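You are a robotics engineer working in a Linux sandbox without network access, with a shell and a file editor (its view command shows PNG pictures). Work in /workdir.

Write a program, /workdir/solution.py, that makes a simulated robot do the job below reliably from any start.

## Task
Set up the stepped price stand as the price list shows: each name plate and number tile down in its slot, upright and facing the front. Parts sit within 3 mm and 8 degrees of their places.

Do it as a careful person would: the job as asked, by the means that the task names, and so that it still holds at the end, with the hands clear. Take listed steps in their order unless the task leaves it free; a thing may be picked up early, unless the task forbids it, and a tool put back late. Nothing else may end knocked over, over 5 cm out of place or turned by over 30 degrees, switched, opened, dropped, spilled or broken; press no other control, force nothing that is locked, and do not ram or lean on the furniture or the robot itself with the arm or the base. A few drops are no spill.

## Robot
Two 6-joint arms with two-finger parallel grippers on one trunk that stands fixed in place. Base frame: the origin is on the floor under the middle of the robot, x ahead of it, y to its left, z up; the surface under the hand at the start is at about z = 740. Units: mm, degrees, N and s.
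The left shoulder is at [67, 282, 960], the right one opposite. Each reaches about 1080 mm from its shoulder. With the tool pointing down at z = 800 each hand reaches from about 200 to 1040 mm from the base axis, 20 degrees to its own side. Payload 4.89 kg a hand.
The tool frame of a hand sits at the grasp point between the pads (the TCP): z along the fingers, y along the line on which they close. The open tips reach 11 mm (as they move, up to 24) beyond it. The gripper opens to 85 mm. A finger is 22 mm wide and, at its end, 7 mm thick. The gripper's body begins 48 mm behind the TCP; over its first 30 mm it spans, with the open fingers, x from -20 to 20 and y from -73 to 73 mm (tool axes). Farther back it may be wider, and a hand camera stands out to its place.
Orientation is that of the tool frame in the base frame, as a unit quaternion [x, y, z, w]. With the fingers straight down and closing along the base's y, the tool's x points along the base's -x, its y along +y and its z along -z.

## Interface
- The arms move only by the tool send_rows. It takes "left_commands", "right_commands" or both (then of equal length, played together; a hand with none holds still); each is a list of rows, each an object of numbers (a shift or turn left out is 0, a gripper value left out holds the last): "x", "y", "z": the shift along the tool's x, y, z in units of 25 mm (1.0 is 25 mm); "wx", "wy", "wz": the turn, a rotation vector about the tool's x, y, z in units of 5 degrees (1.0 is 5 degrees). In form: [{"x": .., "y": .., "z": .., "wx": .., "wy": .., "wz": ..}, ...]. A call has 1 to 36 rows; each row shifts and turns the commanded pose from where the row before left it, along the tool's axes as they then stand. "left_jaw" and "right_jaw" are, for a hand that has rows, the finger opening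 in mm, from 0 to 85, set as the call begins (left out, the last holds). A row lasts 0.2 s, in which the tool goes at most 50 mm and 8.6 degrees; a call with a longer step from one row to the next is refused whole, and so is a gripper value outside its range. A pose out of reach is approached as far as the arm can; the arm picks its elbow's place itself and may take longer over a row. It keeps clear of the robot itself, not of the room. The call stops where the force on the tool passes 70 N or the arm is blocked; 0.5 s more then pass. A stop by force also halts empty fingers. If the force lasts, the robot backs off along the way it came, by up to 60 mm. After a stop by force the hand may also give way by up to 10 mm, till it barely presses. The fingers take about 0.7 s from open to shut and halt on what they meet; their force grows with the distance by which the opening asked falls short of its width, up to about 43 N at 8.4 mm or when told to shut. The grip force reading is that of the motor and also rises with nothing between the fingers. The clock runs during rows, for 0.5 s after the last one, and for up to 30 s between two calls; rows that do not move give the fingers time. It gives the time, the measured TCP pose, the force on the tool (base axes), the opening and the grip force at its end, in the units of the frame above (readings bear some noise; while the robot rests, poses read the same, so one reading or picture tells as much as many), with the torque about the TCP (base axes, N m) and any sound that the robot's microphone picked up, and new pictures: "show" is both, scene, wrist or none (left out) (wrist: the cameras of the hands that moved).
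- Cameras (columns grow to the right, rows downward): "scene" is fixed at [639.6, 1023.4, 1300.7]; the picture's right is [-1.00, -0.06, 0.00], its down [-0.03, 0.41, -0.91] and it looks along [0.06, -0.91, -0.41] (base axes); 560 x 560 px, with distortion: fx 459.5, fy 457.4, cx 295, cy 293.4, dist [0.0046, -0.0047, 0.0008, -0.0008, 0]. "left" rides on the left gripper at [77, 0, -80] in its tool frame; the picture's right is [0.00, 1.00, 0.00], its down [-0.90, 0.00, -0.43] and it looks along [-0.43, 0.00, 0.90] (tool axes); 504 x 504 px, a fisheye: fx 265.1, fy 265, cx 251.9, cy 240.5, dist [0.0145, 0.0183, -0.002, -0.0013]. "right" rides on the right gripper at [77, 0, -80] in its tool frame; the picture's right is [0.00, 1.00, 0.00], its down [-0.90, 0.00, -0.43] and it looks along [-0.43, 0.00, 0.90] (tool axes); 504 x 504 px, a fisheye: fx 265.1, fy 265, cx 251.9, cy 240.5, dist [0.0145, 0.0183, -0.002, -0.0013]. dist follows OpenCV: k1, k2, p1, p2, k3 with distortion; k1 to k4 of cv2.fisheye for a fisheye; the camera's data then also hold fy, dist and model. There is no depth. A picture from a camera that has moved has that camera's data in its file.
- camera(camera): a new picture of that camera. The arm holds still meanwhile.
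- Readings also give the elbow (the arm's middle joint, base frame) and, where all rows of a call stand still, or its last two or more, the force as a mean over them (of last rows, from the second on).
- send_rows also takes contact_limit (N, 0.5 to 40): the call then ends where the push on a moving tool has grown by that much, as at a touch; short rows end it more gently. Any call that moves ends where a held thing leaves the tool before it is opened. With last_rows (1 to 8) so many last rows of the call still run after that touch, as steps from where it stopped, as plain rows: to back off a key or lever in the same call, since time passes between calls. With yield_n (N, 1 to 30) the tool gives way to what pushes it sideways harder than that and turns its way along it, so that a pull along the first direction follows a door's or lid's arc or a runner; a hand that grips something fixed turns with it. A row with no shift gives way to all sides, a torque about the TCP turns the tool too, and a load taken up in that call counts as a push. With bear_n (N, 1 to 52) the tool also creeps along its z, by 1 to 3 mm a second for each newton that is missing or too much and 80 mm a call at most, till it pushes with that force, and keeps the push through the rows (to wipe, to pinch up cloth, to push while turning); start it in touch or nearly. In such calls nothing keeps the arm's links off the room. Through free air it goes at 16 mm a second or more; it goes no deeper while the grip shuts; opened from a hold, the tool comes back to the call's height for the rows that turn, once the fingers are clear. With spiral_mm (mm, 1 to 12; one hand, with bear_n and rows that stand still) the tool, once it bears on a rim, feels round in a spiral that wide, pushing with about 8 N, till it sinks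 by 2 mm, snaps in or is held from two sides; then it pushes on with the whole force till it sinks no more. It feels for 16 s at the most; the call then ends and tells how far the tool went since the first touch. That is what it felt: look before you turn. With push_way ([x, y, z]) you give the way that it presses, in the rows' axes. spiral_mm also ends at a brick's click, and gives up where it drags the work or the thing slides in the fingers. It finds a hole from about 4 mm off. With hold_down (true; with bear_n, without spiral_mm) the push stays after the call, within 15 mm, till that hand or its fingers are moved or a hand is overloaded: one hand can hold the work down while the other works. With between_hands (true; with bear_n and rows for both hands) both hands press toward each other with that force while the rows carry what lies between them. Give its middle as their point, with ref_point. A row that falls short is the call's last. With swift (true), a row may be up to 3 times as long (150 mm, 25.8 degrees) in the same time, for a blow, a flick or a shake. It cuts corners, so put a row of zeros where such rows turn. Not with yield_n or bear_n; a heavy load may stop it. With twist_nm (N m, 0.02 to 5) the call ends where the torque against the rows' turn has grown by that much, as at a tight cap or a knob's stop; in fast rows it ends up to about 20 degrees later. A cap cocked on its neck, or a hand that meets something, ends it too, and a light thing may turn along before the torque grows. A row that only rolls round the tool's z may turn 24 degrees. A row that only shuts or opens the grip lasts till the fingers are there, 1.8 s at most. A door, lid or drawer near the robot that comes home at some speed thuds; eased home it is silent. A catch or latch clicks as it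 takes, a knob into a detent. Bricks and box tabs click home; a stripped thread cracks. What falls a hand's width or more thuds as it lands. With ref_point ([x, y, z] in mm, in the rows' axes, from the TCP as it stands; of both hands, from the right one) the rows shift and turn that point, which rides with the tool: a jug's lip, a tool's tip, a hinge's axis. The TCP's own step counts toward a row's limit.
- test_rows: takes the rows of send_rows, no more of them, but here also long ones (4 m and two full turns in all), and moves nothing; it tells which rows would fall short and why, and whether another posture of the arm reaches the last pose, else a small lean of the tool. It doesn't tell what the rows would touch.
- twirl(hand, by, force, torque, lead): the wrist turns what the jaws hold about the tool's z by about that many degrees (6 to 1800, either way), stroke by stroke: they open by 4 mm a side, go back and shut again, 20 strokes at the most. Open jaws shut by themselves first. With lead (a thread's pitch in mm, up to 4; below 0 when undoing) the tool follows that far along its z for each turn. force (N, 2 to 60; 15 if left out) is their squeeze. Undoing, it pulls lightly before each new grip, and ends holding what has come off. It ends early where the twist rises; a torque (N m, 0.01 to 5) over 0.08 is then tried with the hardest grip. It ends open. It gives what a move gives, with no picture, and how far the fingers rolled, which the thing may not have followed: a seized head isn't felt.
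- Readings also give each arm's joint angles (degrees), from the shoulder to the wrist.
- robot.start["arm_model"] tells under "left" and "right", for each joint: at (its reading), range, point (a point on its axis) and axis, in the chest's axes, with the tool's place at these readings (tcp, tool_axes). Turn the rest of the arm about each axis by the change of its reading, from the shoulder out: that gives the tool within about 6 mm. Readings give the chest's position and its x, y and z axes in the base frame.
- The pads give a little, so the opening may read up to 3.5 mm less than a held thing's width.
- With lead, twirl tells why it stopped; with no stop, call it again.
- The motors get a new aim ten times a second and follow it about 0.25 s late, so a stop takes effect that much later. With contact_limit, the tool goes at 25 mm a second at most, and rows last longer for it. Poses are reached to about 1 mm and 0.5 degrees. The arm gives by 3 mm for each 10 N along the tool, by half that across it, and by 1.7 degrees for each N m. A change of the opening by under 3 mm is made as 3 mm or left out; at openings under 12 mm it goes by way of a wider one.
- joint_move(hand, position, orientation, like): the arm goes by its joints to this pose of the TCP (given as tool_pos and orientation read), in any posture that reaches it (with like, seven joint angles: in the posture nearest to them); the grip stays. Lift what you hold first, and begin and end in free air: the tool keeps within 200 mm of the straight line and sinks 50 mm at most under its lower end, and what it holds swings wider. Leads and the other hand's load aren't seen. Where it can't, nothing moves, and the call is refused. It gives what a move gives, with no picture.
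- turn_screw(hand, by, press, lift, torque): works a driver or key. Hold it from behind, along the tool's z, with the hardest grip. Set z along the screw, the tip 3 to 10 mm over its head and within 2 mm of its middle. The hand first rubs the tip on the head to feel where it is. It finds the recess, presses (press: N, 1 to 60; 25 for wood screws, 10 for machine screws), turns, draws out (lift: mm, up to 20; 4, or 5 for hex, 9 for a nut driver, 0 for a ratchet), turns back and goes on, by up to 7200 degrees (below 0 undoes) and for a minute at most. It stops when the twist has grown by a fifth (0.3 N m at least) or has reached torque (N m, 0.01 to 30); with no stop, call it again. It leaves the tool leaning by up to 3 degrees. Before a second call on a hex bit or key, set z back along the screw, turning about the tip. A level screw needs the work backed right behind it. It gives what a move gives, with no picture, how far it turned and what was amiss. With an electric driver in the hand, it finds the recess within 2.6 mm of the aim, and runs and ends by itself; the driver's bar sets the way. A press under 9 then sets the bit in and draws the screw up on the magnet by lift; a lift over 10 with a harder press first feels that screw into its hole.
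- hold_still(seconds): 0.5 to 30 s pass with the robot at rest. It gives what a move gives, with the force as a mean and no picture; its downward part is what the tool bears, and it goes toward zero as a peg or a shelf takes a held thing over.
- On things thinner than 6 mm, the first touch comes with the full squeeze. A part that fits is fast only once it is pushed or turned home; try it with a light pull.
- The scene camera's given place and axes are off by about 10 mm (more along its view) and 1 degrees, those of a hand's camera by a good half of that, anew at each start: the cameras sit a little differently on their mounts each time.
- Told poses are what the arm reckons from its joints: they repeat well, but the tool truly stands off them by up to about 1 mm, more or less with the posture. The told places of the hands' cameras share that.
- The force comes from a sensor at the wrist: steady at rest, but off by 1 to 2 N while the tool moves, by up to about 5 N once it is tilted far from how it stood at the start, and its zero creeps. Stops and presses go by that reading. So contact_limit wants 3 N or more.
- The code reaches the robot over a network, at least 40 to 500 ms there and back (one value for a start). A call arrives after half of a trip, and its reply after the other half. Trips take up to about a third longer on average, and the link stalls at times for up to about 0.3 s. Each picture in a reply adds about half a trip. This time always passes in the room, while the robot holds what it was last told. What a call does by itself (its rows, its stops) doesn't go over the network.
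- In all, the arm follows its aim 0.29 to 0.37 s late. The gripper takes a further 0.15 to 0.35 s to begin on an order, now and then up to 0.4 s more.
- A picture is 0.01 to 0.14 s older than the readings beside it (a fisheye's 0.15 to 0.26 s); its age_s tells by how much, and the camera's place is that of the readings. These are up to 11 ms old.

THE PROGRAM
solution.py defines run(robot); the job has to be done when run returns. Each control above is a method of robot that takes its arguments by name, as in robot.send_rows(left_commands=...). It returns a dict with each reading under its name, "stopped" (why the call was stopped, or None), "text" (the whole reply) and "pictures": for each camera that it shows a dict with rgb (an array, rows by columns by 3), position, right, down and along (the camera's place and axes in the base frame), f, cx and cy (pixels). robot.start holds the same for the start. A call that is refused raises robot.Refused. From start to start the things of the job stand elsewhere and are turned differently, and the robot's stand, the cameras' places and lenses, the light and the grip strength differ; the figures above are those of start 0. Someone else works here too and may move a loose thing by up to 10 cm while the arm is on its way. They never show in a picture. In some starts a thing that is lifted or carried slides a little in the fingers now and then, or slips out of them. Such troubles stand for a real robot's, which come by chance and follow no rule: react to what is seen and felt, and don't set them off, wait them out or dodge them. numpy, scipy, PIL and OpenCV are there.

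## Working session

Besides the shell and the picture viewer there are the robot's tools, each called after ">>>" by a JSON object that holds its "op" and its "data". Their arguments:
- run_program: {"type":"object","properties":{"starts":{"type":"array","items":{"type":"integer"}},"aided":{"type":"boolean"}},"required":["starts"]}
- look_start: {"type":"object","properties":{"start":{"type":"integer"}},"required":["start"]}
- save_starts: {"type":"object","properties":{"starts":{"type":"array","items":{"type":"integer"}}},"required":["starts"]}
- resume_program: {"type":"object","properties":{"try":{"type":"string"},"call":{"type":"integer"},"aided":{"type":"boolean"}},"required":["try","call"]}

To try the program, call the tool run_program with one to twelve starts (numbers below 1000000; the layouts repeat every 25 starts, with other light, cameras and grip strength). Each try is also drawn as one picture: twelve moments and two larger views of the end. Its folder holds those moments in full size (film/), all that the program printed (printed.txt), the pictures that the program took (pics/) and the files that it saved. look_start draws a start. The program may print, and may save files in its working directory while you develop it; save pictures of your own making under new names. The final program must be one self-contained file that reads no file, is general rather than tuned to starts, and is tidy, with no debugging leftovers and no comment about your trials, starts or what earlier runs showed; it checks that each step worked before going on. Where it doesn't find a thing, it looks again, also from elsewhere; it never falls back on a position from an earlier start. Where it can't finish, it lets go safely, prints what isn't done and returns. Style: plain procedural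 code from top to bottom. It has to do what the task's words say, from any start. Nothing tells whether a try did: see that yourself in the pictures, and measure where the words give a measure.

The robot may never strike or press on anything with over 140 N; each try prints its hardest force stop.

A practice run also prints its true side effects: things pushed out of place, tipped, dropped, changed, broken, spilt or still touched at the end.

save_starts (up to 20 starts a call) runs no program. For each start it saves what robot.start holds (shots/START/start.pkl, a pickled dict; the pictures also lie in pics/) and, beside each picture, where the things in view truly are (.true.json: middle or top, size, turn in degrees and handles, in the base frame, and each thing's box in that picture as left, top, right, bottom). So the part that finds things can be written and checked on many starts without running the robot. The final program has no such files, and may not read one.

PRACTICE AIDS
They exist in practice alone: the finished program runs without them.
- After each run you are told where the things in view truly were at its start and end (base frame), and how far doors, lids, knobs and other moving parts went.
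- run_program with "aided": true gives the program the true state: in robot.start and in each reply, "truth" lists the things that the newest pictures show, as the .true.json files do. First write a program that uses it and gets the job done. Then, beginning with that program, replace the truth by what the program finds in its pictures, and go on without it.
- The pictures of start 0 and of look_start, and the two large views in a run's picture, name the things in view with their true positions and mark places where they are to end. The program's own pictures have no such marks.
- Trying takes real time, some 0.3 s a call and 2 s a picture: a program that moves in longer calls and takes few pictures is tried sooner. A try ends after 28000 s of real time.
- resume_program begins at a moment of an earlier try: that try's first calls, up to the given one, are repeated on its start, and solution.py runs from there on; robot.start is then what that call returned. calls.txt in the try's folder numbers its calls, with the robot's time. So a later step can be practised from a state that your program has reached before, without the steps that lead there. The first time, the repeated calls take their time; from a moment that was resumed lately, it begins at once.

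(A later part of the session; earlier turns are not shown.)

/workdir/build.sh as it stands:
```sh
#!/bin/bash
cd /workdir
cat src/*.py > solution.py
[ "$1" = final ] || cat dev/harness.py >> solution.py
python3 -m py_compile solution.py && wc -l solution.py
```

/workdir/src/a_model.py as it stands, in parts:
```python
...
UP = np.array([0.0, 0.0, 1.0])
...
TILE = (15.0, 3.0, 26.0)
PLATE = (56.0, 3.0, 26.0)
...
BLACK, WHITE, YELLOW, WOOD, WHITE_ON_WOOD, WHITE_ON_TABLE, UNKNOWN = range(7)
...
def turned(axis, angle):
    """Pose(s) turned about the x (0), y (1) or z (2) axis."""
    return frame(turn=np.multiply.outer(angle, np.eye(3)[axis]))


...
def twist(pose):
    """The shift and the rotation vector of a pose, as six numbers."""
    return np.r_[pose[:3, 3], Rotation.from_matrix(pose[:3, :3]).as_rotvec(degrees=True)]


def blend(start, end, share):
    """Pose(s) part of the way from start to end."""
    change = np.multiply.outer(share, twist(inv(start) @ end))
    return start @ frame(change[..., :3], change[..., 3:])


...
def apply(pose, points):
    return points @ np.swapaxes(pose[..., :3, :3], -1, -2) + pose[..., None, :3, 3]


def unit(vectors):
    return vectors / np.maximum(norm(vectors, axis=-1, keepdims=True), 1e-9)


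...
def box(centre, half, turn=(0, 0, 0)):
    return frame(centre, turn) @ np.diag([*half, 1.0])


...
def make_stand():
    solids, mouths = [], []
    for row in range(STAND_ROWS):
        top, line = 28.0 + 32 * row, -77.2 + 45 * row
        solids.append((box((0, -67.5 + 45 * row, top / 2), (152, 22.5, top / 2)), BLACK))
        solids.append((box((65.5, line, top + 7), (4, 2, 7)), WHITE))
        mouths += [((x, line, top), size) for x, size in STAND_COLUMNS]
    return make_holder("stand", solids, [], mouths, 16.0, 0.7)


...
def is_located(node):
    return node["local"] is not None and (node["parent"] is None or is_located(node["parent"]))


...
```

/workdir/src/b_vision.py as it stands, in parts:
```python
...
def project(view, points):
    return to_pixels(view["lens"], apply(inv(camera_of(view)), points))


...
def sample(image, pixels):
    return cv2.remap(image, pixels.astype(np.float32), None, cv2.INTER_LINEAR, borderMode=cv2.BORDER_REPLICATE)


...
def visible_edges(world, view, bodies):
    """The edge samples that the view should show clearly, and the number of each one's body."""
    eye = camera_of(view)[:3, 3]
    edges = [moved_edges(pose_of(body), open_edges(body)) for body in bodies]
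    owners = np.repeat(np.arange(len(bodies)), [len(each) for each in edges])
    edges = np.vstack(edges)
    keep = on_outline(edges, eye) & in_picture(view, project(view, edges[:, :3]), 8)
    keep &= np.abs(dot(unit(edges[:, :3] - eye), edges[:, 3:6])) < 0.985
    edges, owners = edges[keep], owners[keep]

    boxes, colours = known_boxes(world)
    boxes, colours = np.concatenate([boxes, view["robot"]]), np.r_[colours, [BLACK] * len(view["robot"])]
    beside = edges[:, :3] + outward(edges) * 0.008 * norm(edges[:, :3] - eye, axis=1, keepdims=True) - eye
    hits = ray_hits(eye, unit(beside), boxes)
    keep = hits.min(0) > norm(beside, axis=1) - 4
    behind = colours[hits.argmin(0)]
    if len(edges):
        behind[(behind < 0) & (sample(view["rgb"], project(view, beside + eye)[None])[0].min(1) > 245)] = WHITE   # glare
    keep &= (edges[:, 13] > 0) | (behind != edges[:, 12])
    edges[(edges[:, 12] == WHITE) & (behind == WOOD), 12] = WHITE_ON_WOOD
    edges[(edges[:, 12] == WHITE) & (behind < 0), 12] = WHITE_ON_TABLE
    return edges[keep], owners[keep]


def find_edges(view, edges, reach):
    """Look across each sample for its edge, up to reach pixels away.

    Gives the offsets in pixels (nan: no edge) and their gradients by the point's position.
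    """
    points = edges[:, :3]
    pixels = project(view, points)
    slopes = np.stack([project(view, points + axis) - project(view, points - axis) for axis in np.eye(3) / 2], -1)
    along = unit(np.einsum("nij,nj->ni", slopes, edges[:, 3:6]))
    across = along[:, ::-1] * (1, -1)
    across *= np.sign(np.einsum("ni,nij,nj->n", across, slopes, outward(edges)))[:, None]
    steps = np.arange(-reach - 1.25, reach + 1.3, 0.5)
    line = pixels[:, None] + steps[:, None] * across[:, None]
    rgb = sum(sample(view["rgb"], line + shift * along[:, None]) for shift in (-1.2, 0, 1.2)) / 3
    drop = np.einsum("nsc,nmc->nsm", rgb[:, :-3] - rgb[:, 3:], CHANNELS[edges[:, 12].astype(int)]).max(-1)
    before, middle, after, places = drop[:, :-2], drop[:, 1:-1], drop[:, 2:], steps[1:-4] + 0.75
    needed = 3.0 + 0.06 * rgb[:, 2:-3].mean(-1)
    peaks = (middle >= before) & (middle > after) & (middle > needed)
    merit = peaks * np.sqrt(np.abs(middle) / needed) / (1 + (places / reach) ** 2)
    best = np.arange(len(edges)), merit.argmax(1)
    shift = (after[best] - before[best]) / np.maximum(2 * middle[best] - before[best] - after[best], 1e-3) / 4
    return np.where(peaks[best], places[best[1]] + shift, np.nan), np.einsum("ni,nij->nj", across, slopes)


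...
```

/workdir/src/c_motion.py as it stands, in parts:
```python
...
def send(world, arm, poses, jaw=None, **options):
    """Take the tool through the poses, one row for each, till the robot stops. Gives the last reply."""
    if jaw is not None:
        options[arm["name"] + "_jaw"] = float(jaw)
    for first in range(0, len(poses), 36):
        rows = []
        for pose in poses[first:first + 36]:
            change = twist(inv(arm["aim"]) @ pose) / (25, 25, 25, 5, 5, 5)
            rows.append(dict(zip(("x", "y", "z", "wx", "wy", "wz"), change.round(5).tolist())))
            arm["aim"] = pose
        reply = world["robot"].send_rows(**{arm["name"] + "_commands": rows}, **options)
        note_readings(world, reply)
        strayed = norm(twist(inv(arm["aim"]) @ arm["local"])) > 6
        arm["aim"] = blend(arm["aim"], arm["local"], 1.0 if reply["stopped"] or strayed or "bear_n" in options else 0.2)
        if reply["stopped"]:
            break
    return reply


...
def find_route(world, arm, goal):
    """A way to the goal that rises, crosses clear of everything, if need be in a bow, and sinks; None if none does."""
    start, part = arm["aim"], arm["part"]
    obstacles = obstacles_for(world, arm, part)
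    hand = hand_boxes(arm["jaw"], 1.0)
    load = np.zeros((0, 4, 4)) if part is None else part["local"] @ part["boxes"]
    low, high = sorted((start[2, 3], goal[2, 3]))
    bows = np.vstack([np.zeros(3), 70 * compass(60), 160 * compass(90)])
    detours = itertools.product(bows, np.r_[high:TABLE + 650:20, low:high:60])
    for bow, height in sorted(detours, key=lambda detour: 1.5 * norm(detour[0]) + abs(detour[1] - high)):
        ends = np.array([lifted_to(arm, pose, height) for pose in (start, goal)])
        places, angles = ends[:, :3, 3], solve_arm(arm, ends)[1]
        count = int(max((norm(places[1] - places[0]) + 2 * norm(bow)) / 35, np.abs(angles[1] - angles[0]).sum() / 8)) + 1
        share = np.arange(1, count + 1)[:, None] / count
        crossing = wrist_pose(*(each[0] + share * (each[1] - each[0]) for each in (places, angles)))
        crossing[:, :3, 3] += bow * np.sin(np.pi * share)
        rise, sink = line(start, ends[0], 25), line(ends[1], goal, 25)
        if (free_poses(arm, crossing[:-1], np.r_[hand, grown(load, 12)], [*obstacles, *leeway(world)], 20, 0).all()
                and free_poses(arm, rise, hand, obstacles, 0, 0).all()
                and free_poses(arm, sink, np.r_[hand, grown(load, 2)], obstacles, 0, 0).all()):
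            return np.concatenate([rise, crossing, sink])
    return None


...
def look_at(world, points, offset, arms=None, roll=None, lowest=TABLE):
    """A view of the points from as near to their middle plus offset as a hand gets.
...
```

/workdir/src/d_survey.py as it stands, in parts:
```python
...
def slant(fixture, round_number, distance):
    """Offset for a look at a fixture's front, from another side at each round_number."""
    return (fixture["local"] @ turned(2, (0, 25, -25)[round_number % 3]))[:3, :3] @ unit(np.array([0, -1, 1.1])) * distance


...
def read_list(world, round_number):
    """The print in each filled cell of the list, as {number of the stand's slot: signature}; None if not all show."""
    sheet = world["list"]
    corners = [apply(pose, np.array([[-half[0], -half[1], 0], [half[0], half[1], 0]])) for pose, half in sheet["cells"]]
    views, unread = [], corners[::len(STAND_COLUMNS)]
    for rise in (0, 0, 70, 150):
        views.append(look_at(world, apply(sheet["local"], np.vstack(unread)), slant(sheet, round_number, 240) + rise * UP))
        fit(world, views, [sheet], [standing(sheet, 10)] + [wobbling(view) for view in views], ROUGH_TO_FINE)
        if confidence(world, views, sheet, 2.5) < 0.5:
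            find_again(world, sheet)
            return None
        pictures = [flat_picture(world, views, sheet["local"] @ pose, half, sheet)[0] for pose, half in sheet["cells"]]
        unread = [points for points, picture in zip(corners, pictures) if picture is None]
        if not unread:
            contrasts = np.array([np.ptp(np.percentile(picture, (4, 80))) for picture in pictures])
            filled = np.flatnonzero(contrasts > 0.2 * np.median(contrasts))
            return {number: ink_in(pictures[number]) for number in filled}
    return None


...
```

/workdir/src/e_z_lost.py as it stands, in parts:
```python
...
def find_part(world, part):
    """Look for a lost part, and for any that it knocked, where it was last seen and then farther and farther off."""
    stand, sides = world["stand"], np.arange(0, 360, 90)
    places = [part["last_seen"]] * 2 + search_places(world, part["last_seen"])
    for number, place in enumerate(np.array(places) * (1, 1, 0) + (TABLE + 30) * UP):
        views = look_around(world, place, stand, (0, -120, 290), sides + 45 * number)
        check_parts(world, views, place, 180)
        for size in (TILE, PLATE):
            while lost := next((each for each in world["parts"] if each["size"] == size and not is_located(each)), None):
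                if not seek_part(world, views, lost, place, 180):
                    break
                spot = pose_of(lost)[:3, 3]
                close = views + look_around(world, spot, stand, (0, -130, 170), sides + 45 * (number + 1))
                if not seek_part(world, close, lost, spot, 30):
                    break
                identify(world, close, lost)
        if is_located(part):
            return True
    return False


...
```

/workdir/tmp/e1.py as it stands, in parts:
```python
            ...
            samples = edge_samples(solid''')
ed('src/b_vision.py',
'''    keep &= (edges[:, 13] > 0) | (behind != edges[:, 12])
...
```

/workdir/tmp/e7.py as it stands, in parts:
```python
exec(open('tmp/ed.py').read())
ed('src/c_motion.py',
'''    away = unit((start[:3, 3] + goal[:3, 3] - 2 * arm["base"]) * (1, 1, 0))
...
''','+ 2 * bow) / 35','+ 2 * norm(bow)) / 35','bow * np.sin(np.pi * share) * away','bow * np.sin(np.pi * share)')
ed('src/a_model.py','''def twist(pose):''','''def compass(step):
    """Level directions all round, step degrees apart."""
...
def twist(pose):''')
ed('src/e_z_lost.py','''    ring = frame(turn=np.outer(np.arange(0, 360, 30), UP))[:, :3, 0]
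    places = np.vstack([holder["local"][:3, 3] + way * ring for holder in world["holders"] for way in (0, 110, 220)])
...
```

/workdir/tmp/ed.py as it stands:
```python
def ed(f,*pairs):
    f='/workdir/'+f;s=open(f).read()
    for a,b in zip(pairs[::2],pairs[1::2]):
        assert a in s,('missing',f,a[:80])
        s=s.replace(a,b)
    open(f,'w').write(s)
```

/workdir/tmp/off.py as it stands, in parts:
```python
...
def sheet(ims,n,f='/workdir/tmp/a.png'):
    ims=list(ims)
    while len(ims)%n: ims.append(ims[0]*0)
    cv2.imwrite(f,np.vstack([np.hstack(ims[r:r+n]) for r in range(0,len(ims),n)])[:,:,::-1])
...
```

```bash
cd /workdir && cp -r src tmp/src_016 && python3 - <<'E'
exec(open('tmp/ed.py').read())
ed('src/a_model.py','''        top, line = 28.0 + 32 * row, -77.2 + 45 * row
''','''        top, y = 28.0 + 32 * row, -77.2 + 45 * row
''','box((65.5, line, top + 7)','box((65.5, y, top + 7)','[((x, line, top), size)','[((x, y, top), size)')
ed('src/b_vision.py','''    line = pixels[:, None] + steps[:, None] * across[:, None]
    rgb = sum(sample(view["rgb"], line + shift''','''    probes = pixels[:, None] + steps[:, None] * across[:, None]
    rgb = sum(sample(view["rgb"], probes + shift''',
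'''        behind[(behind < 0) & (sample(view["rgb"], project(view, beside + eye)[None])[0].min(1) > 245)] = WHITE   # glare
''','''        glare = sample(view["rgb"], project(view, beside + eye)[None])[0].min(1) > 245
        behind[(behind < 0) & glare] = WHITE
''')
ed('src/c_motion.py','''        strayed = norm(twist(inv(arm["aim"]) @ arm["local"])) > 6
        arm["aim"] = blend(arm["aim"], arm["local"], 1.0 if reply["stopped"] or strayed or "bear_n" in options else 0.2)
''','''        strayed = reply["stopped"] or "bear_n" in options or norm(twist(inv(arm["aim"]) @ arm["local"])) > 6
        arm["aim"] = blend(arm["aim"], arm["local"], 1.0 if strayed else 0.2)
''','''        count = int(max((norm(places[1] - places[0]) + 2 * norm(bow)) / 35, np.abs(angles[1] - angles[0]).sum() / 8)) + 1
''','''        length = norm(places[1] - places[0]) + 2 * norm(bow)
        count = int(max(length / 35, np.abs(angles[1] - angles[0]).sum() / 8)) + 1
''')
ed('src/d_survey.py','''    return (fixture["local"] @ turned(2, (0, 25, -25)[round_number % 3]))[:3, :3] @ unit(np.array([0, -1, 1.1])) * distance
''','''    side = fixture["local"] @ turned(2, (0, 25, -25)[round_number % 3])
    return side[:3, :3] @ unit(np.array([0, -1, 1.1])) * distance
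''','''    corners = [apply(pose, np.array([[-half[0], -half[1], 0], [half[0], half[1], 0]])) for pose, half in sheet["cells"]]
''','''    corners = [apply(pose, np.outer((-1, 1), (*half, 0))) for pose, half in sheet["cells"]]
''','''        views.append(look_at(world, apply(sheet["local"], np.vstack(unread)), slant(sheet, round_number, 240) + rise * UP))
''','''        offset = slant(sheet, round_number, 240) + rise * UP
        views.append(look_at(world, apply(sheet["local"], np.vstack(unread)), offset))
''','{number of the stand\'s slot: signature}','{number of the stand\'s slot: ink}')
ed('src/e_z_lost.py','''        for size in (TILE, PLATE):
            while lost := next((each for each in world["parts"] if each["size"] == size and not is_located(each)), None):
''','''        for size in (TILE, PLATE):
            parts = [each for each in world["parts"] if each["size"] == size]
            while lost := next((each for each in parts if not is_located(each)), None):
''')
E
awk 'length > 120 {print FILENAME":"FNR": "length}' src/*.py; ./build.sh; df -h /workdir | tail -1; du -sh runs
```

```text
1799 solution.py
/dev/vda        252G   11G   72G  13% /
8.6G	runs
```

```bash
cd /workdir && ls dev && ./build.sh && tail -5 solution.py
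```

```text
base.py
e1.py
e2.py
e3.py
e4.py
harness.py
inject_drop.py
inject_nudge.py
inject_slide.py
more.py
1799 solution.py
    try: _run(_Rec(robot))
    except Exception: _p(_tb.format_exc()); print('EXC', _tb.format_exc()[-300:])
    finally:
        if _S.world: _flush(_S.world); _snap(_S.world, 'end')
        _pk.dump(_S.calls, open('calls.pkl', 'wb'))
```

>>> {"op": "run_program", "data": {"starts": [110,111,112,113,114,115]}}

```text
start 110: the program ran to its end; ended at 1428 s after 512 calls; force stops 0; side effects: none; picture: runs/017_start110/film.png
truly, at the start (base frame, mm): stepped price stand middle [774.0, 4.0, 809.0], turned -139.0 degrees; kilo name plate middle [892.0, 274.0, 772.0], turned -131.0 degrees; number six tile middle [695.0, -223.0, 772.0], turned -136.0 degrees; number four tile middle [557.0, -232.0, 772.0], turned -136.0 degrees; number nine tile middle [581.0, -333.0, 772.0], turned -136.0 degrees; number zero tile middle [571.0, -93.0, 772.0], turned -136.0 degrees; takeaway name plate middle [1115.0, 258.0, 772.0], turned -131.0 degrees; number one tile middle [456.0, -204.0, 772.0], turned -136.0 degrees; number nine tile middle [543.0, -370.0, 772.0], turned -136.0 degrees; number five tile middle [518.0, -268.0, 772.0], turned -136.0 degrees; number zero tile middle [532.0, -130.0, 772.0], turned -136.0 degrees; burger name plate middle [960.0, 215.0, 772.0], turned -131.0 degrees; number one tile middle [418.0, -240.0, 772.0], turned -136.0 degrees; number three tile middle [595.0, -195.0, 772.0], turned -136.0 degrees; number eight tile middle [619.0, -297.0, 772.0], turned -136.0 degrees; number zero tile middle [494.0, -167.0, 772.0], turned -136.0 degrees
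truly, at the end (base frame, mm): stepped price stand middle [774.0, 4.0, 809.0], turned -139.0 degrees; kilo name plate middle [876.0, 15.0, 874.0], turned -139.0 degrees; number six tile middle [808.0, -43.0, 874.0], turned -139.0 degrees; number four tile middle [780.0, -66.0, 874.0], turned -139.0 degrees; number nine tile middle [744.0, -98.0, 874.0], turned -139.0 degrees; number zero tile middle [688.0, -87.0, 842.0], turned -139.0 degrees; takeaway name plate middle [847.0, 50.0, 842.0], turned -139.0 degrees; number one tile middle [778.0, -9.0, 842.0], turned -139.0 degrees; number nine tile middle [752.0, -32.0, 842.0], turned -139.0 degrees; number five tile middle [715.0, -64.0, 842.0], turned -139.0 degrees; number zero tile middle [717.0, -121.0, 874.0], turned -139.0 degrees; burger name plate middle [817.0, 84.0, 810.0], turned -139.0 degrees; number one tile middle [749.0, 25.0, 810.0], turned -139.0 degrees; number three tile middle [721.0, 2.0, 810.0], turned -139.0 degrees; number eight tile middle [685.0, -29.0, 810.0], turned -139.0 degrees; number zero tile middle [658.0, -53.0, 810.0], turned -139.0 degrees
The stand shows the price list.

start 111: the program ran to its end; ended at 1206 s after 464 calls; force stops 0; side effects: none; picture: runs/017_start111/film.png
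truly, at the start (base frame, mm): stepped price stand middle [838.0, 94.0, 809.0], turned -135.0 degrees; kilo name plate middle [910.0, 403.0, 772.0], turned -141.0 degrees; number six tile middle [706.0, -77.0, 772.0], turned -130.0 degrees; number four tile middle [569.0, -100.0, 772.0], turned -130.0 degrees; number nine tile middle [604.0, -199.0, 772.0], turned -130.0 degrees; number zero tile middle [568.0, 39.0, 772.0], turned -130.0 degrees; takeaway name plate middle [1127.0, 346.0, 772.0], turned -141.0 degrees; number one tile middle [466.0, -83.0, 772.0], turned -130.0 degrees; number nine tile middle [570.0, -239.0, 772.0], turned -130.0 degrees; number five tile middle [535.0, -141.0, 772.0], turned -130.0 degrees; number zero tile middle [534.0, -2.0, 772.0], turned -130.0 degrees; burger name plate middle [966.0, 332.0, 772.0], turned -141.0 degrees; number one tile middle [432.0, -123.0, 772.0], turned -130.0 degrees; number three tile middle [603.0, -60.0, 772.0], turned -130.0 degrees; number eight tile middle [638.0, -158.0, 772.0], turned -130.0 degrees; number zero tile middle [500.0, -42.0, 772.0], turned -130.0 degrees
truly, at the end (base frame, mm): stepped price stand middle [838.0, 94.0, 809.0], turned -135.0 degrees; kilo name plate middle [939.0, 113.0, 874.0], turned -135.0 degrees; number six tile middle [875.0, 50.0, 874.0], turned -135.0 degrees; number four tile middle [849.0, 24.0, 874.0], turned -135.0 degrees; number nine tile middle [815.0, -9.0, 874.0], turned -135.0 degrees; number zero tile middle [726.0, 29.0, 810.0], turned -135.0 degrees; takeaway name plate middle [908.0, 145.0, 842.0], turned -135.0 degrees; number one tile middle [811.0, 113.0, 810.0], turned -135.0 degrees; number nine tile middle [818.0, 56.0, 842.0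], turned -135.0 degrees; number five tile middle [694.0, 61.0, 778.0], turned -135.0 degrees; number zero tile middle [758.0, -3.0, 842.0], turned -135.0 degrees; burger name plate middle [875.0, 176.0, 810.0], turned -135.0 degrees; number one tile middle [843.0, 82.0, 842.0], turned -135.0 degrees; number three tile middle [786.0, 88.0, 810.0], turned -135.0 degrees; number eight tile middle [753.0, 54.0, 810.0], turned -135.0 degrees; number zero tile middle [790.0, -34.0, 874.0], turned -135.0 degrees
The stand shows the price list.

start 112: the program ran to its end; ended at 994 s after 387 calls; force stops 0; side effects: none; picture: runs/017_start112/film.png
truly, at the start (base frame, mm): stepped price stand middle [775.0, 63.0, 809.0], turned -139.0 degrees; kilo name plate middle [898.0, 340.0, 772.0], turned -131.0 degrees; number six tile middle [690.0, -144.0, 772.0], turned -135.0 degrees; number four tile middle [552.0, -156.0, 772.0], turned -135.0 degrees; number nine tile middle [578.0, -257.0, 772.0], turned -135.0 degrees; number zero tile middle [563.0, -17.0, 772.0], turned -135.0 degrees; takeaway name plate middle [1122.0, 324.0, 772.0], turned -131.0 degrees; number one tile middle [450.0, -129.0, 772.0], turned -135.0 degrees; number nine tile middle [540.0, -294.0, 772.0], turned -135.0 degrees; number five tile middle [514.0, -193.0, 772.0], turned -135.0 degrees; number zero tile middle [525.0, -54.0, 772.0], turned -135.0 degrees; burger name plate middle [967.0, 281.0, 772.0], turned -131.0 degrees; number one tile middle [413.0, -167.0, 772.0], turned -135.0 degrees; number three tile middle [589.0, -118.0, 772.0], turned -135.0 degrees; number eight tile middle [615.0, -219.0, 772.0], turned -135.0 degrees; number zero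 tile middle [488.0, -92.0, 772.0], turned -135.0 degrees
truly, at the end (base frame, mm): stepped price stand middle [775.0, 63.0, 809.0], turned -139.0 degrees; kilo name plate middle [877.0, 74.0, 874.0], turned -139.0 degrees; number six tile middle [810.0, 15.0, 874.0], turned -139.0 degrees; number four tile middle [782.0, -8.0, 874.0], turned -139.0 degrees; number nine tile middle [746.0, -39.0, 874.0], turned -139.0 degrees; number zero tile middle [719.0, -63.0, 874.0], turned -139.0 degrees; takeaway name plate middle [848.0, 108.0, 842.0], turned -139.0 degrees; number one tile middle [750.0, 83.0, 810.0], turned -139.0 degrees; number nine tile middle [753.0, 26.0, 842.0], turned -139.0 degrees; number five tile middle [716.0, -6.0, 842.0], turned -139.0 degrees; number zero tile middle [660.0, 4.0, 810.0], turned -139.0 degrees; burger name plate middle [819.0, 142.0, 810.0], turned -139.0 degrees; number one tile middle [779.0, 49.0, 842.0], turned -139.0 degrees; number three tile middle [723.0, 60.0, 810.0], turned -139.0 degrees; number eight tile middle [687.0, 28.0, 810.0], turned -139.0 degrees; number zero tile middle [689.0, -29.0, 842.0], turned -139.0 degrees
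The stand shows the price list.

start 113: the program ran to its end; ended at 1129 s after 397 calls; force stops 0; side effects: none; picture: runs/017_start113/film.png
truly, at the start (base frame, mm): stepped price stand middle [823.0, 108.0, 809.0], turned -129.0 degrees; kilo name plate middle [911.0, 417.0, 772.0], turned -141.0 degrees; number six tile middle [699.0, -85.0, 772.0], turned -135.0 degrees; number four tile middle [560.0, -96.0, 772.0], turned -135.0 degrees; number nine tile middle [586.0, -197.0, 772.0], turned -135.0 degrees; number zero tile middle [572.0, 43.0, 772.0], turned -135.0 degrees; takeaway name plate middle [1129.0, 361.0, 772.0], turned -141.0 degrees; number one tile middle [459.0, -69.0, 772.0], turned -135.0 degrees; number nine tile middle [548.0, -234.0, 772.0], turned -135.0 degrees; number five tile middle [522.0, -133.0, 772.0], turned -135.0 degrees; number zero tile middle [534.0, 5.0, 772.0], turned -135.0 degrees; burger name plate middle [968.0, 347.0, 772.0], turned -141.0 degrees; number one tile middle [421.0, -107.0, 772.0], turned -135.0 degrees; number three tile middle [598.0, -58.0, 772.0], turned -135.0 degrees; number eight tile middle [623.0, -160.0, 772.0], turned -135.0 degrees; number zero tile middle [497.0, -32.0, 772.0], turned -135.0 degrees
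truly, at the end (base frame, mm): stepped price stand middle [823.0, 108.0, 809.0], turned -129.0 degrees; kilo name plate middle [921.0, 137.0, 874.0], turned -129.0 degrees; number six tile middle [864.0, 67.0, 874.0], turned -129.0 degrees; number four tile middle [842.0, 39.0, 874.0], turned -129.0 degrees; number nine tile middle [811.0, 2.0, 874.0], turned -129.0 degrees; number zero tile middle [754.0, 2.0, 842.0], turned -129.0 degrees; takeaway name plate middle [886.0, 166.0, 842.0], turned -129.0 degrees; number one tile middle [830.0, 96.0, 842.0], turned -129.0 degrees; number nine tile middle [807.0, 67.0, 842.0], turned -129.0 degrees; number five tile middle [777.0, 30.0, 842.0], turned -129.0 degrees; number zero tile middle [789.0, -26.0, 874.0], turned -129.0 degrees; burger name plate middle [851.0, 193.0, 810.0], turned -129.0 degrees; number one tile middle [795.0, 123.0, 810.0], turned -129.0 degrees; number three tile middle [772.0, 96.0, 810.0], turned -129.0 degrees; number eight tile middle [742.0, 59.0, 810.0], turned -129.0 degrees; number zero tile middle [720.0, 31.0, 810.0], turned -129.0 degrees
The stand shows the price list.

start 114: the program ran to its end; ended at 1315 s after 421 calls; force stops 0; side effects: none; picture: runs/017_start114/film.png
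truly, at the start (base frame, mm): stepped price stand middle [809.0, 92.0, 809.0], turned -58.0 degrees; kilo name plate middle [854.0, 357.0, 772.0], turned -135.0 degrees; number six tile middle [670.0, -140.0, 772.0], turned -137.0 degrees; number four tile middle [531.0, -146.0, 772.0], turned -137.0 degrees; number nine tile middle [554.0, -248.0, 772.0], turned -137.0 degrees; number zero tile middle [548.0, -8.0, 772.0], turned -137.0 degrees; takeaway name plate middle [1076.0, 324.0, 772.0], turned -135.0 degrees; number one tile middle [431.0, -116.0, 772.0], turned -137.0 degrees; number nine tile middle [515.0, -284.0, 772.0], turned -137.0 degrees; number five tile middle [492.0, -182.0, 772.0], turned -137.0 degrees; number zero tile middle [509.0, -44.0, 772.0], turned -137.0 degrees; burger name plate middle [918.0, 293.0, 772.0], turned -135.0 degrees; number one tile middle [392.0, -152.0, 772.0], turned -137.0 degrees; number three tile middle [570.0, -110.0, 772.0], turned -137.0 degrees; number eight tile middle [592.0, -212.0, 772.0], turned -137.0 degrees; number zero tile middle [470.0, -80.0, 772.0], turned -137.0 degrees
truly, at the end (base frame, mm): stepped price stand middle [809.0, 92.0, 809.0], turned -58.0 degrees; kilo name plate middle [813.0, 194.0, 874.0], turned -58.0 degrees; number six tile middle [861.0, 118.0, 874.0], turned -58.0 degrees; number four tile middle [880.0, 88.0, 874.0], turned -58.0 degrees; number nine tile middle [841.0, 64.0, 842.0], turned -58.0 degrees; number zero tile middle [886.0, -8.0, 842.0], turned -59.0 degrees; takeaway name plate middle [775.0, 171.0, 842.0], turned -58.0 degrees; number one tile middle [823.0, 94.0, 842.0], turned -58.0 degrees; number nine tile middle [905.0, 46.0, 874.0],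 turned -58.0 degrees; number five tile middle [866.0, 23.0, 842.0], turned -58.0 degrees; number zero tile middle [924.0, 16.0, 874.0], turned -58.0 degrees; burger name plate middle [737.0, 147.0, 810.0], turned -58.0 degrees; number one tile middle [785.0, 71.0, 810.0], turned -58.0 degrees; number three tile middle [803.0, 40.0, 810.0], turned -58.0 degrees; number eight tile middle [828.0, -1.0, 810.0], turned -58.0 degrees; number zero tile middle [847.0, -32.0, 810.0], turned -58.0 degrees
The stand shows the price list.

start 115: the program ran to its end; ended at 997 s after 404 calls; force stops 0; side effects: none; picture: runs/017_start115/film.png
truly, at the start (base frame, mm): stepped price stand middle [809.0, -35.0, 809.0], turned -132.0 degrees; kilo name plate middle [889.0, 267.0, 772.0], turned -134.0 degrees; number six tile middle [694.0, -210.0, 772.0], turned -133.0 degrees; number four tile middle [556.0, -227.0, 772.0], turned -133.0 degrees; number nine tile middle [587.0, -327.0, 772.0], turned -133.0 degrees; number zero tile middle [562.0, -88.0, 772.0], turned -133.0 degrees; takeaway name plate middle [1111.0, 237.0, 772.0], turned -134.0 degrees; number one tile middle [454.0, -205.0, 772.0], turned -133.0 degrees; number nine tile middle [551.0, -366.0, 772.0], turned -133.0 degrees; number five tile middle [521.0, -266.0, 772.0], turned -133.0 degrees; number zero tile middle [526.0, -127.0, 772.0], turned -133.0 degrees; burger name plate middle [953.0, 204.0, 772.0], turned -134.0 degrees; number one tile middle [418.0, -244.0, 772.0], turned -133.0 degrees; number three tile middle [592.0, -188.0, 772.0], turned -133.0 degrees; number eight tile middle [623.0, -288.0, 772.0], turned -133.0 degrees; number zero tile middle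 [490.0, -166.0, 772.0], turned -133.0 degrees
truly, at the end (base frame, mm): stepped price stand middle [809.0, -35.0, 809.0], turned -132.0 degrees; kilo name plate middle [908.0, -11.0, 874.0], turned -132.0 degrees; number six tile middle [849.0, -78.0, 874.0], turned -132.0 degrees; number four tile middle [824.0, -105.0, 874.0], turned -132.0 degrees; number nine tile middle [790.0, -74.0, 842.0], turned -132.0 degrees; number zero tile middle [701.0, -106.0, 810.0], turned -132.0 degrees; takeaway name plate middle [876.0, 19.0, 842.0], turned -132.0 degrees; number one tile middle [781.0, -18.0, 810.0], turned -132.0 degrees; number nine tile middle [792.0, -140.0, 874.0], turned -132.0 degrees; number five tile middle [759.0, -110.0, 842.0], turned -132.0 degrees; number zero tile middle [734.0, -137.0, 842.0], turned -132.0 degrees; burger name plate middle [842.0, 49.0, 810.0], turned -132.0 degrees; number one tile middle [815.0, -47.0, 842.0], turned -132.0 degrees; number three tile middle [757.0, -44.0, 810.0], turned -132.0 degrees; number eight tile middle [725.0, -80.0, 810.0], turned -132.0 degrees; number zero tile middle [768.0, -166.0, 874.0], turned -132.0 degrees
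The stand shows the price list.
```

```bash
cd /workdir && python3 tmp/sm.py '017*' && python3 tmp/rec.py '017*' | uniq && ls runs/017_start110 | grep -v '^v[0-9]' && ls runs/017_start110/film && cat runs/017_start110/printed.txt | head
```

```text
017_start110 ['READ_OK'] [('0.93', '0.12')] conf [0.83, 0.48, 0.63, 0.72] part 0.88 set 21 / 21 spiral 1 again 0 4 lost 2  1420 FINAL The stand shows the price list.
     190:1.00 x0.1 z-2.3 r-0.0 err[0] ; 372:0.00 x0.0 z-0.0 r0.0 err[0] ; 434:1.00 x1.4 z-14.8 r-1.3 err[0] 
017_start111 ['READ_OK'] [('0.86', '0.12')] conf [0.74, 0.68, 0.81, 0.76] part 0.71 set 21 / 21 spiral 1 again 0 2 lost 2  1198 FINAL The stand shows the price list.
     72:1.00 x0.1 z-6.3 r-2.3 err[0] ; 120:0.88 x-0.5 z-3.3 r-0.7 err[0] 
017_start112 ['READ_OK'] [('0.94', '0.11')] conf [0.85, 0.88, 0.73, 0.8] part 0.88 set 21 / 21 spiral 0 again 0 2 lost 0  986 FINAL The stand shows the price list.
     117:1.00 x0.6 z-2.8 r-0.2 err[0] 
017_start113 ['READ_OK'] [('0.92', '0.12')] conf [0.78, 0.56, 0.73, 0.79] part 0.66 set 21 / 21 spiral 0 again 0 3 lost 0  1120 FINAL The stand shows the price list.
     346:1.00 x-0.3 z-3.0 r0.2 err[0] ; 379:0.84 x-0.5 z-4.0 r0.2 err[0] 
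017_start114 ['READ_OK'] [('0.83', '0.11')] conf [0.75, 0.73, 0.84, 0.68] part 0.79 set 21 / 21 spiral 2 again 0 2 lost 1  1305 FINAL The stand shows the price list.
     215:1.00 x1.3 z-20.9 r1.8 err[0] ; 250:0.73 x1.3 z-6.0 r-0.6 err[0] ; 305:1.00 x0.1 z-4.1 r-0.1 err[0] ; 340:0.73 x0.3 z-3.1 r-0.1 err[0] 
017_start115 ['READ_OK'] [('0.84', '0.11')] conf [0.79, 0.68, 0.64, 0.85] part 0.79 set 21 / 21 spiral 1 again 0 2 lost 0  988 FINAL The stand shows the price list.
== 017_start110
MARMITEX#19 
    NOPLAN 
    l6>stand[0, 0, 0] gT0 draw_near=True 
    l6>stand[0, 0, 0] gT30 !98drop pF S108:1.00 z761  plateR S116:0.92 z761  plateR FT[0.00,0.95,0.00,-0.99] MARMITEX#19 
    NOPLAN 
    l52>plate rack[-90, 0, 0] gT0 draw_near=True 
    l52>plate rack[-90, 0, 0] gT30 pT 
    l52>plate rack[0, -90, 0] gT45 pT 
    l6>plate rack[127, 0, 127] gT0 pT FT[0.00,-0.96,0.00,-0.99] MARMITEX#19 
    l6>stand[0, 0, 0] gT45 pT set_part=True
0#0 
    l6>stand[0, 0, 0] gT0 !405drop pF S415:1.00 z772 slot tileR S423:0.96 z772 slot tileR FT[-0.53,-1.00,0.95,-0.72] 0#0 
    l6>stand[0, 0, 0] gT1 H434:1.00[1.4, -0.2, -14.8, 0.1, -1.3, -0.0][0.0]None !435 !438 pT set_part=True
0#1 
    l6>stand[0, 0, 0] gT0 pT set_part=True
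== 017_start111
8#12 
    l6>stand[0, 0, 0] gT0 !233drop pF S243:1.00 z761  tileR S252:0.93 z761  tileR FT[0.00,-0.47,0.00,0.97] 8#12 
    l30>tile rack[0, -127, 127] gT0 pT 
    l30>plate rack[0, 0, 0] gT45 !277drop pF S287:0.96 z772 slot plateR S295:0.91 z772 slot plateR FT[-0.69,0.89,-1.00,-0.27] 8#12 
    l6>stand[0, 0, 0] gT0 !307 !308sp pT set_part=True
0#2 
    l6>stand[0, 0, 0] gT0 pT set_part=True
== 017_start112
0#0 
    l6>stand[0, 0, 0] gT0 pT set_part=True
== 017_start113
== 017_start114
MARMITEX#19 
    NOPLAN 
    l6>plate rack[0, 0, 0] gT0 draw_near=True 
    l6>plate rack[0, 0, 0] gT30 !96drop pF S106:0.93 z772 slot plateR S115:0.97 z772 slot plateR FT[-0.96,0.90,-1.00,-0.95] MARMITEX#19 
    l6>stand[0, 0, 0] gT15 pT set_part=True
0#1 
    l6>stand[0, 0, 0] gT30 !402 !405 !406sp pT set_part=True
== 017_start115
0#2 
    r6>stand[0, 0, 0] gT0 pT set_part=True
calls.pkl
calls.txt
film
film.png
hands.pkl
log.txt
pics
printed.txt
snap_end.pkl
snap_lost108.pkl
snap_lost116.pkl
snap_lost415.pkl
snap_lost423.pkl
solution.py
00_0s.png
01_57s.png
02_97s.png
03_167s.png
04_237s.png
05_334s.png
06_490s.png
07_680s.png
08_889s.png
09_1094s.png
10_1280s.png
11_1428s.png
The stand shows the price list.
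```

View /workdir/runs/017_start110/film.png

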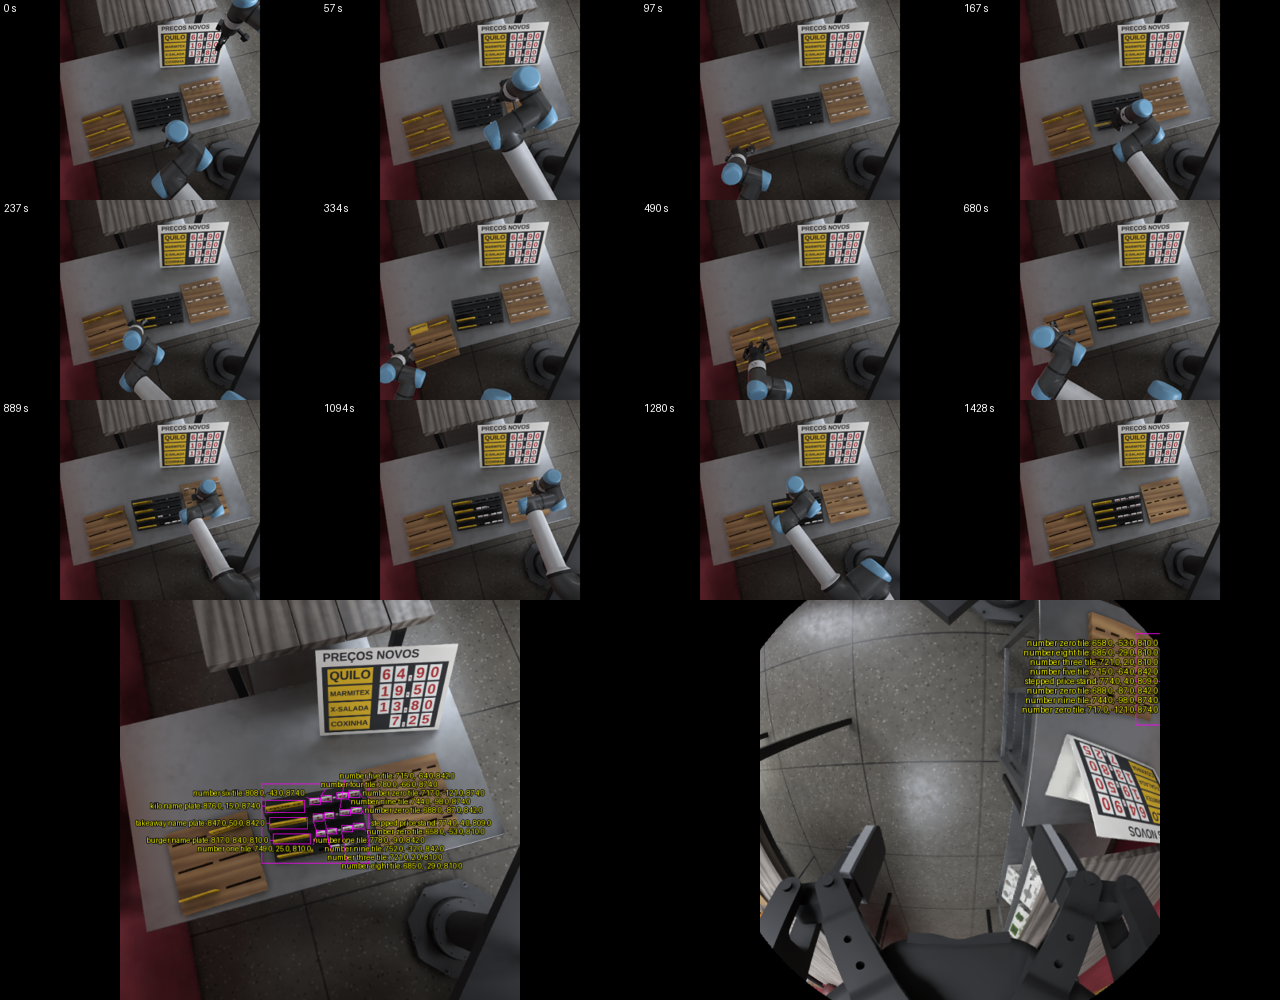

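```bash
cd /workdir && ls runs/017_start110/pics | tail -6; ls runs/017_start110/pics | wc -l; tail -3 runs/017_start110/calls.txt | cut -c1-200; cat > tmp/ends.py <<'E'
import sys,glob,cv2,numpy as np,re
rows=[]
for d in sorted(sum([glob.glob('/workdir/runs/'+a) for a in sys.argv[1:]],[])):
    P=sorted(glob.glob(d+'/pics/*.png')+glob.glob(d+'/pics/*.jpg'),key=lambda p:int(re.findall(r'(\d+)_\w+\.\w+$',p)[0]))[-4:]
    ims=[]
    for p in (P[0],P[1],P[3]):
        im=cv2.imread(p)[10:330,30:474].astype('f4');im=np.clip((im/np.percentile(im,99))**.75*255,0,255).astype('u1')
        ims.append(im)
    r=np.hstack(ims);cv2.putText(r,d.split('start')[-1],(4,20),0,.7,(0,255,0),2);rows.append(r)
cv2.imwrite('/workdir/tmp/a.png',np.vstack(rows))
E
python3 tmp/ends.py '017*'
```

```text
564_left.json
564_left.png
566_left.json
566_left.png
568_left.json
568_left.png
300
510 1418.3 s send_rows
511 1419.5 s send_rows
512 1428.0 s send_rows
```

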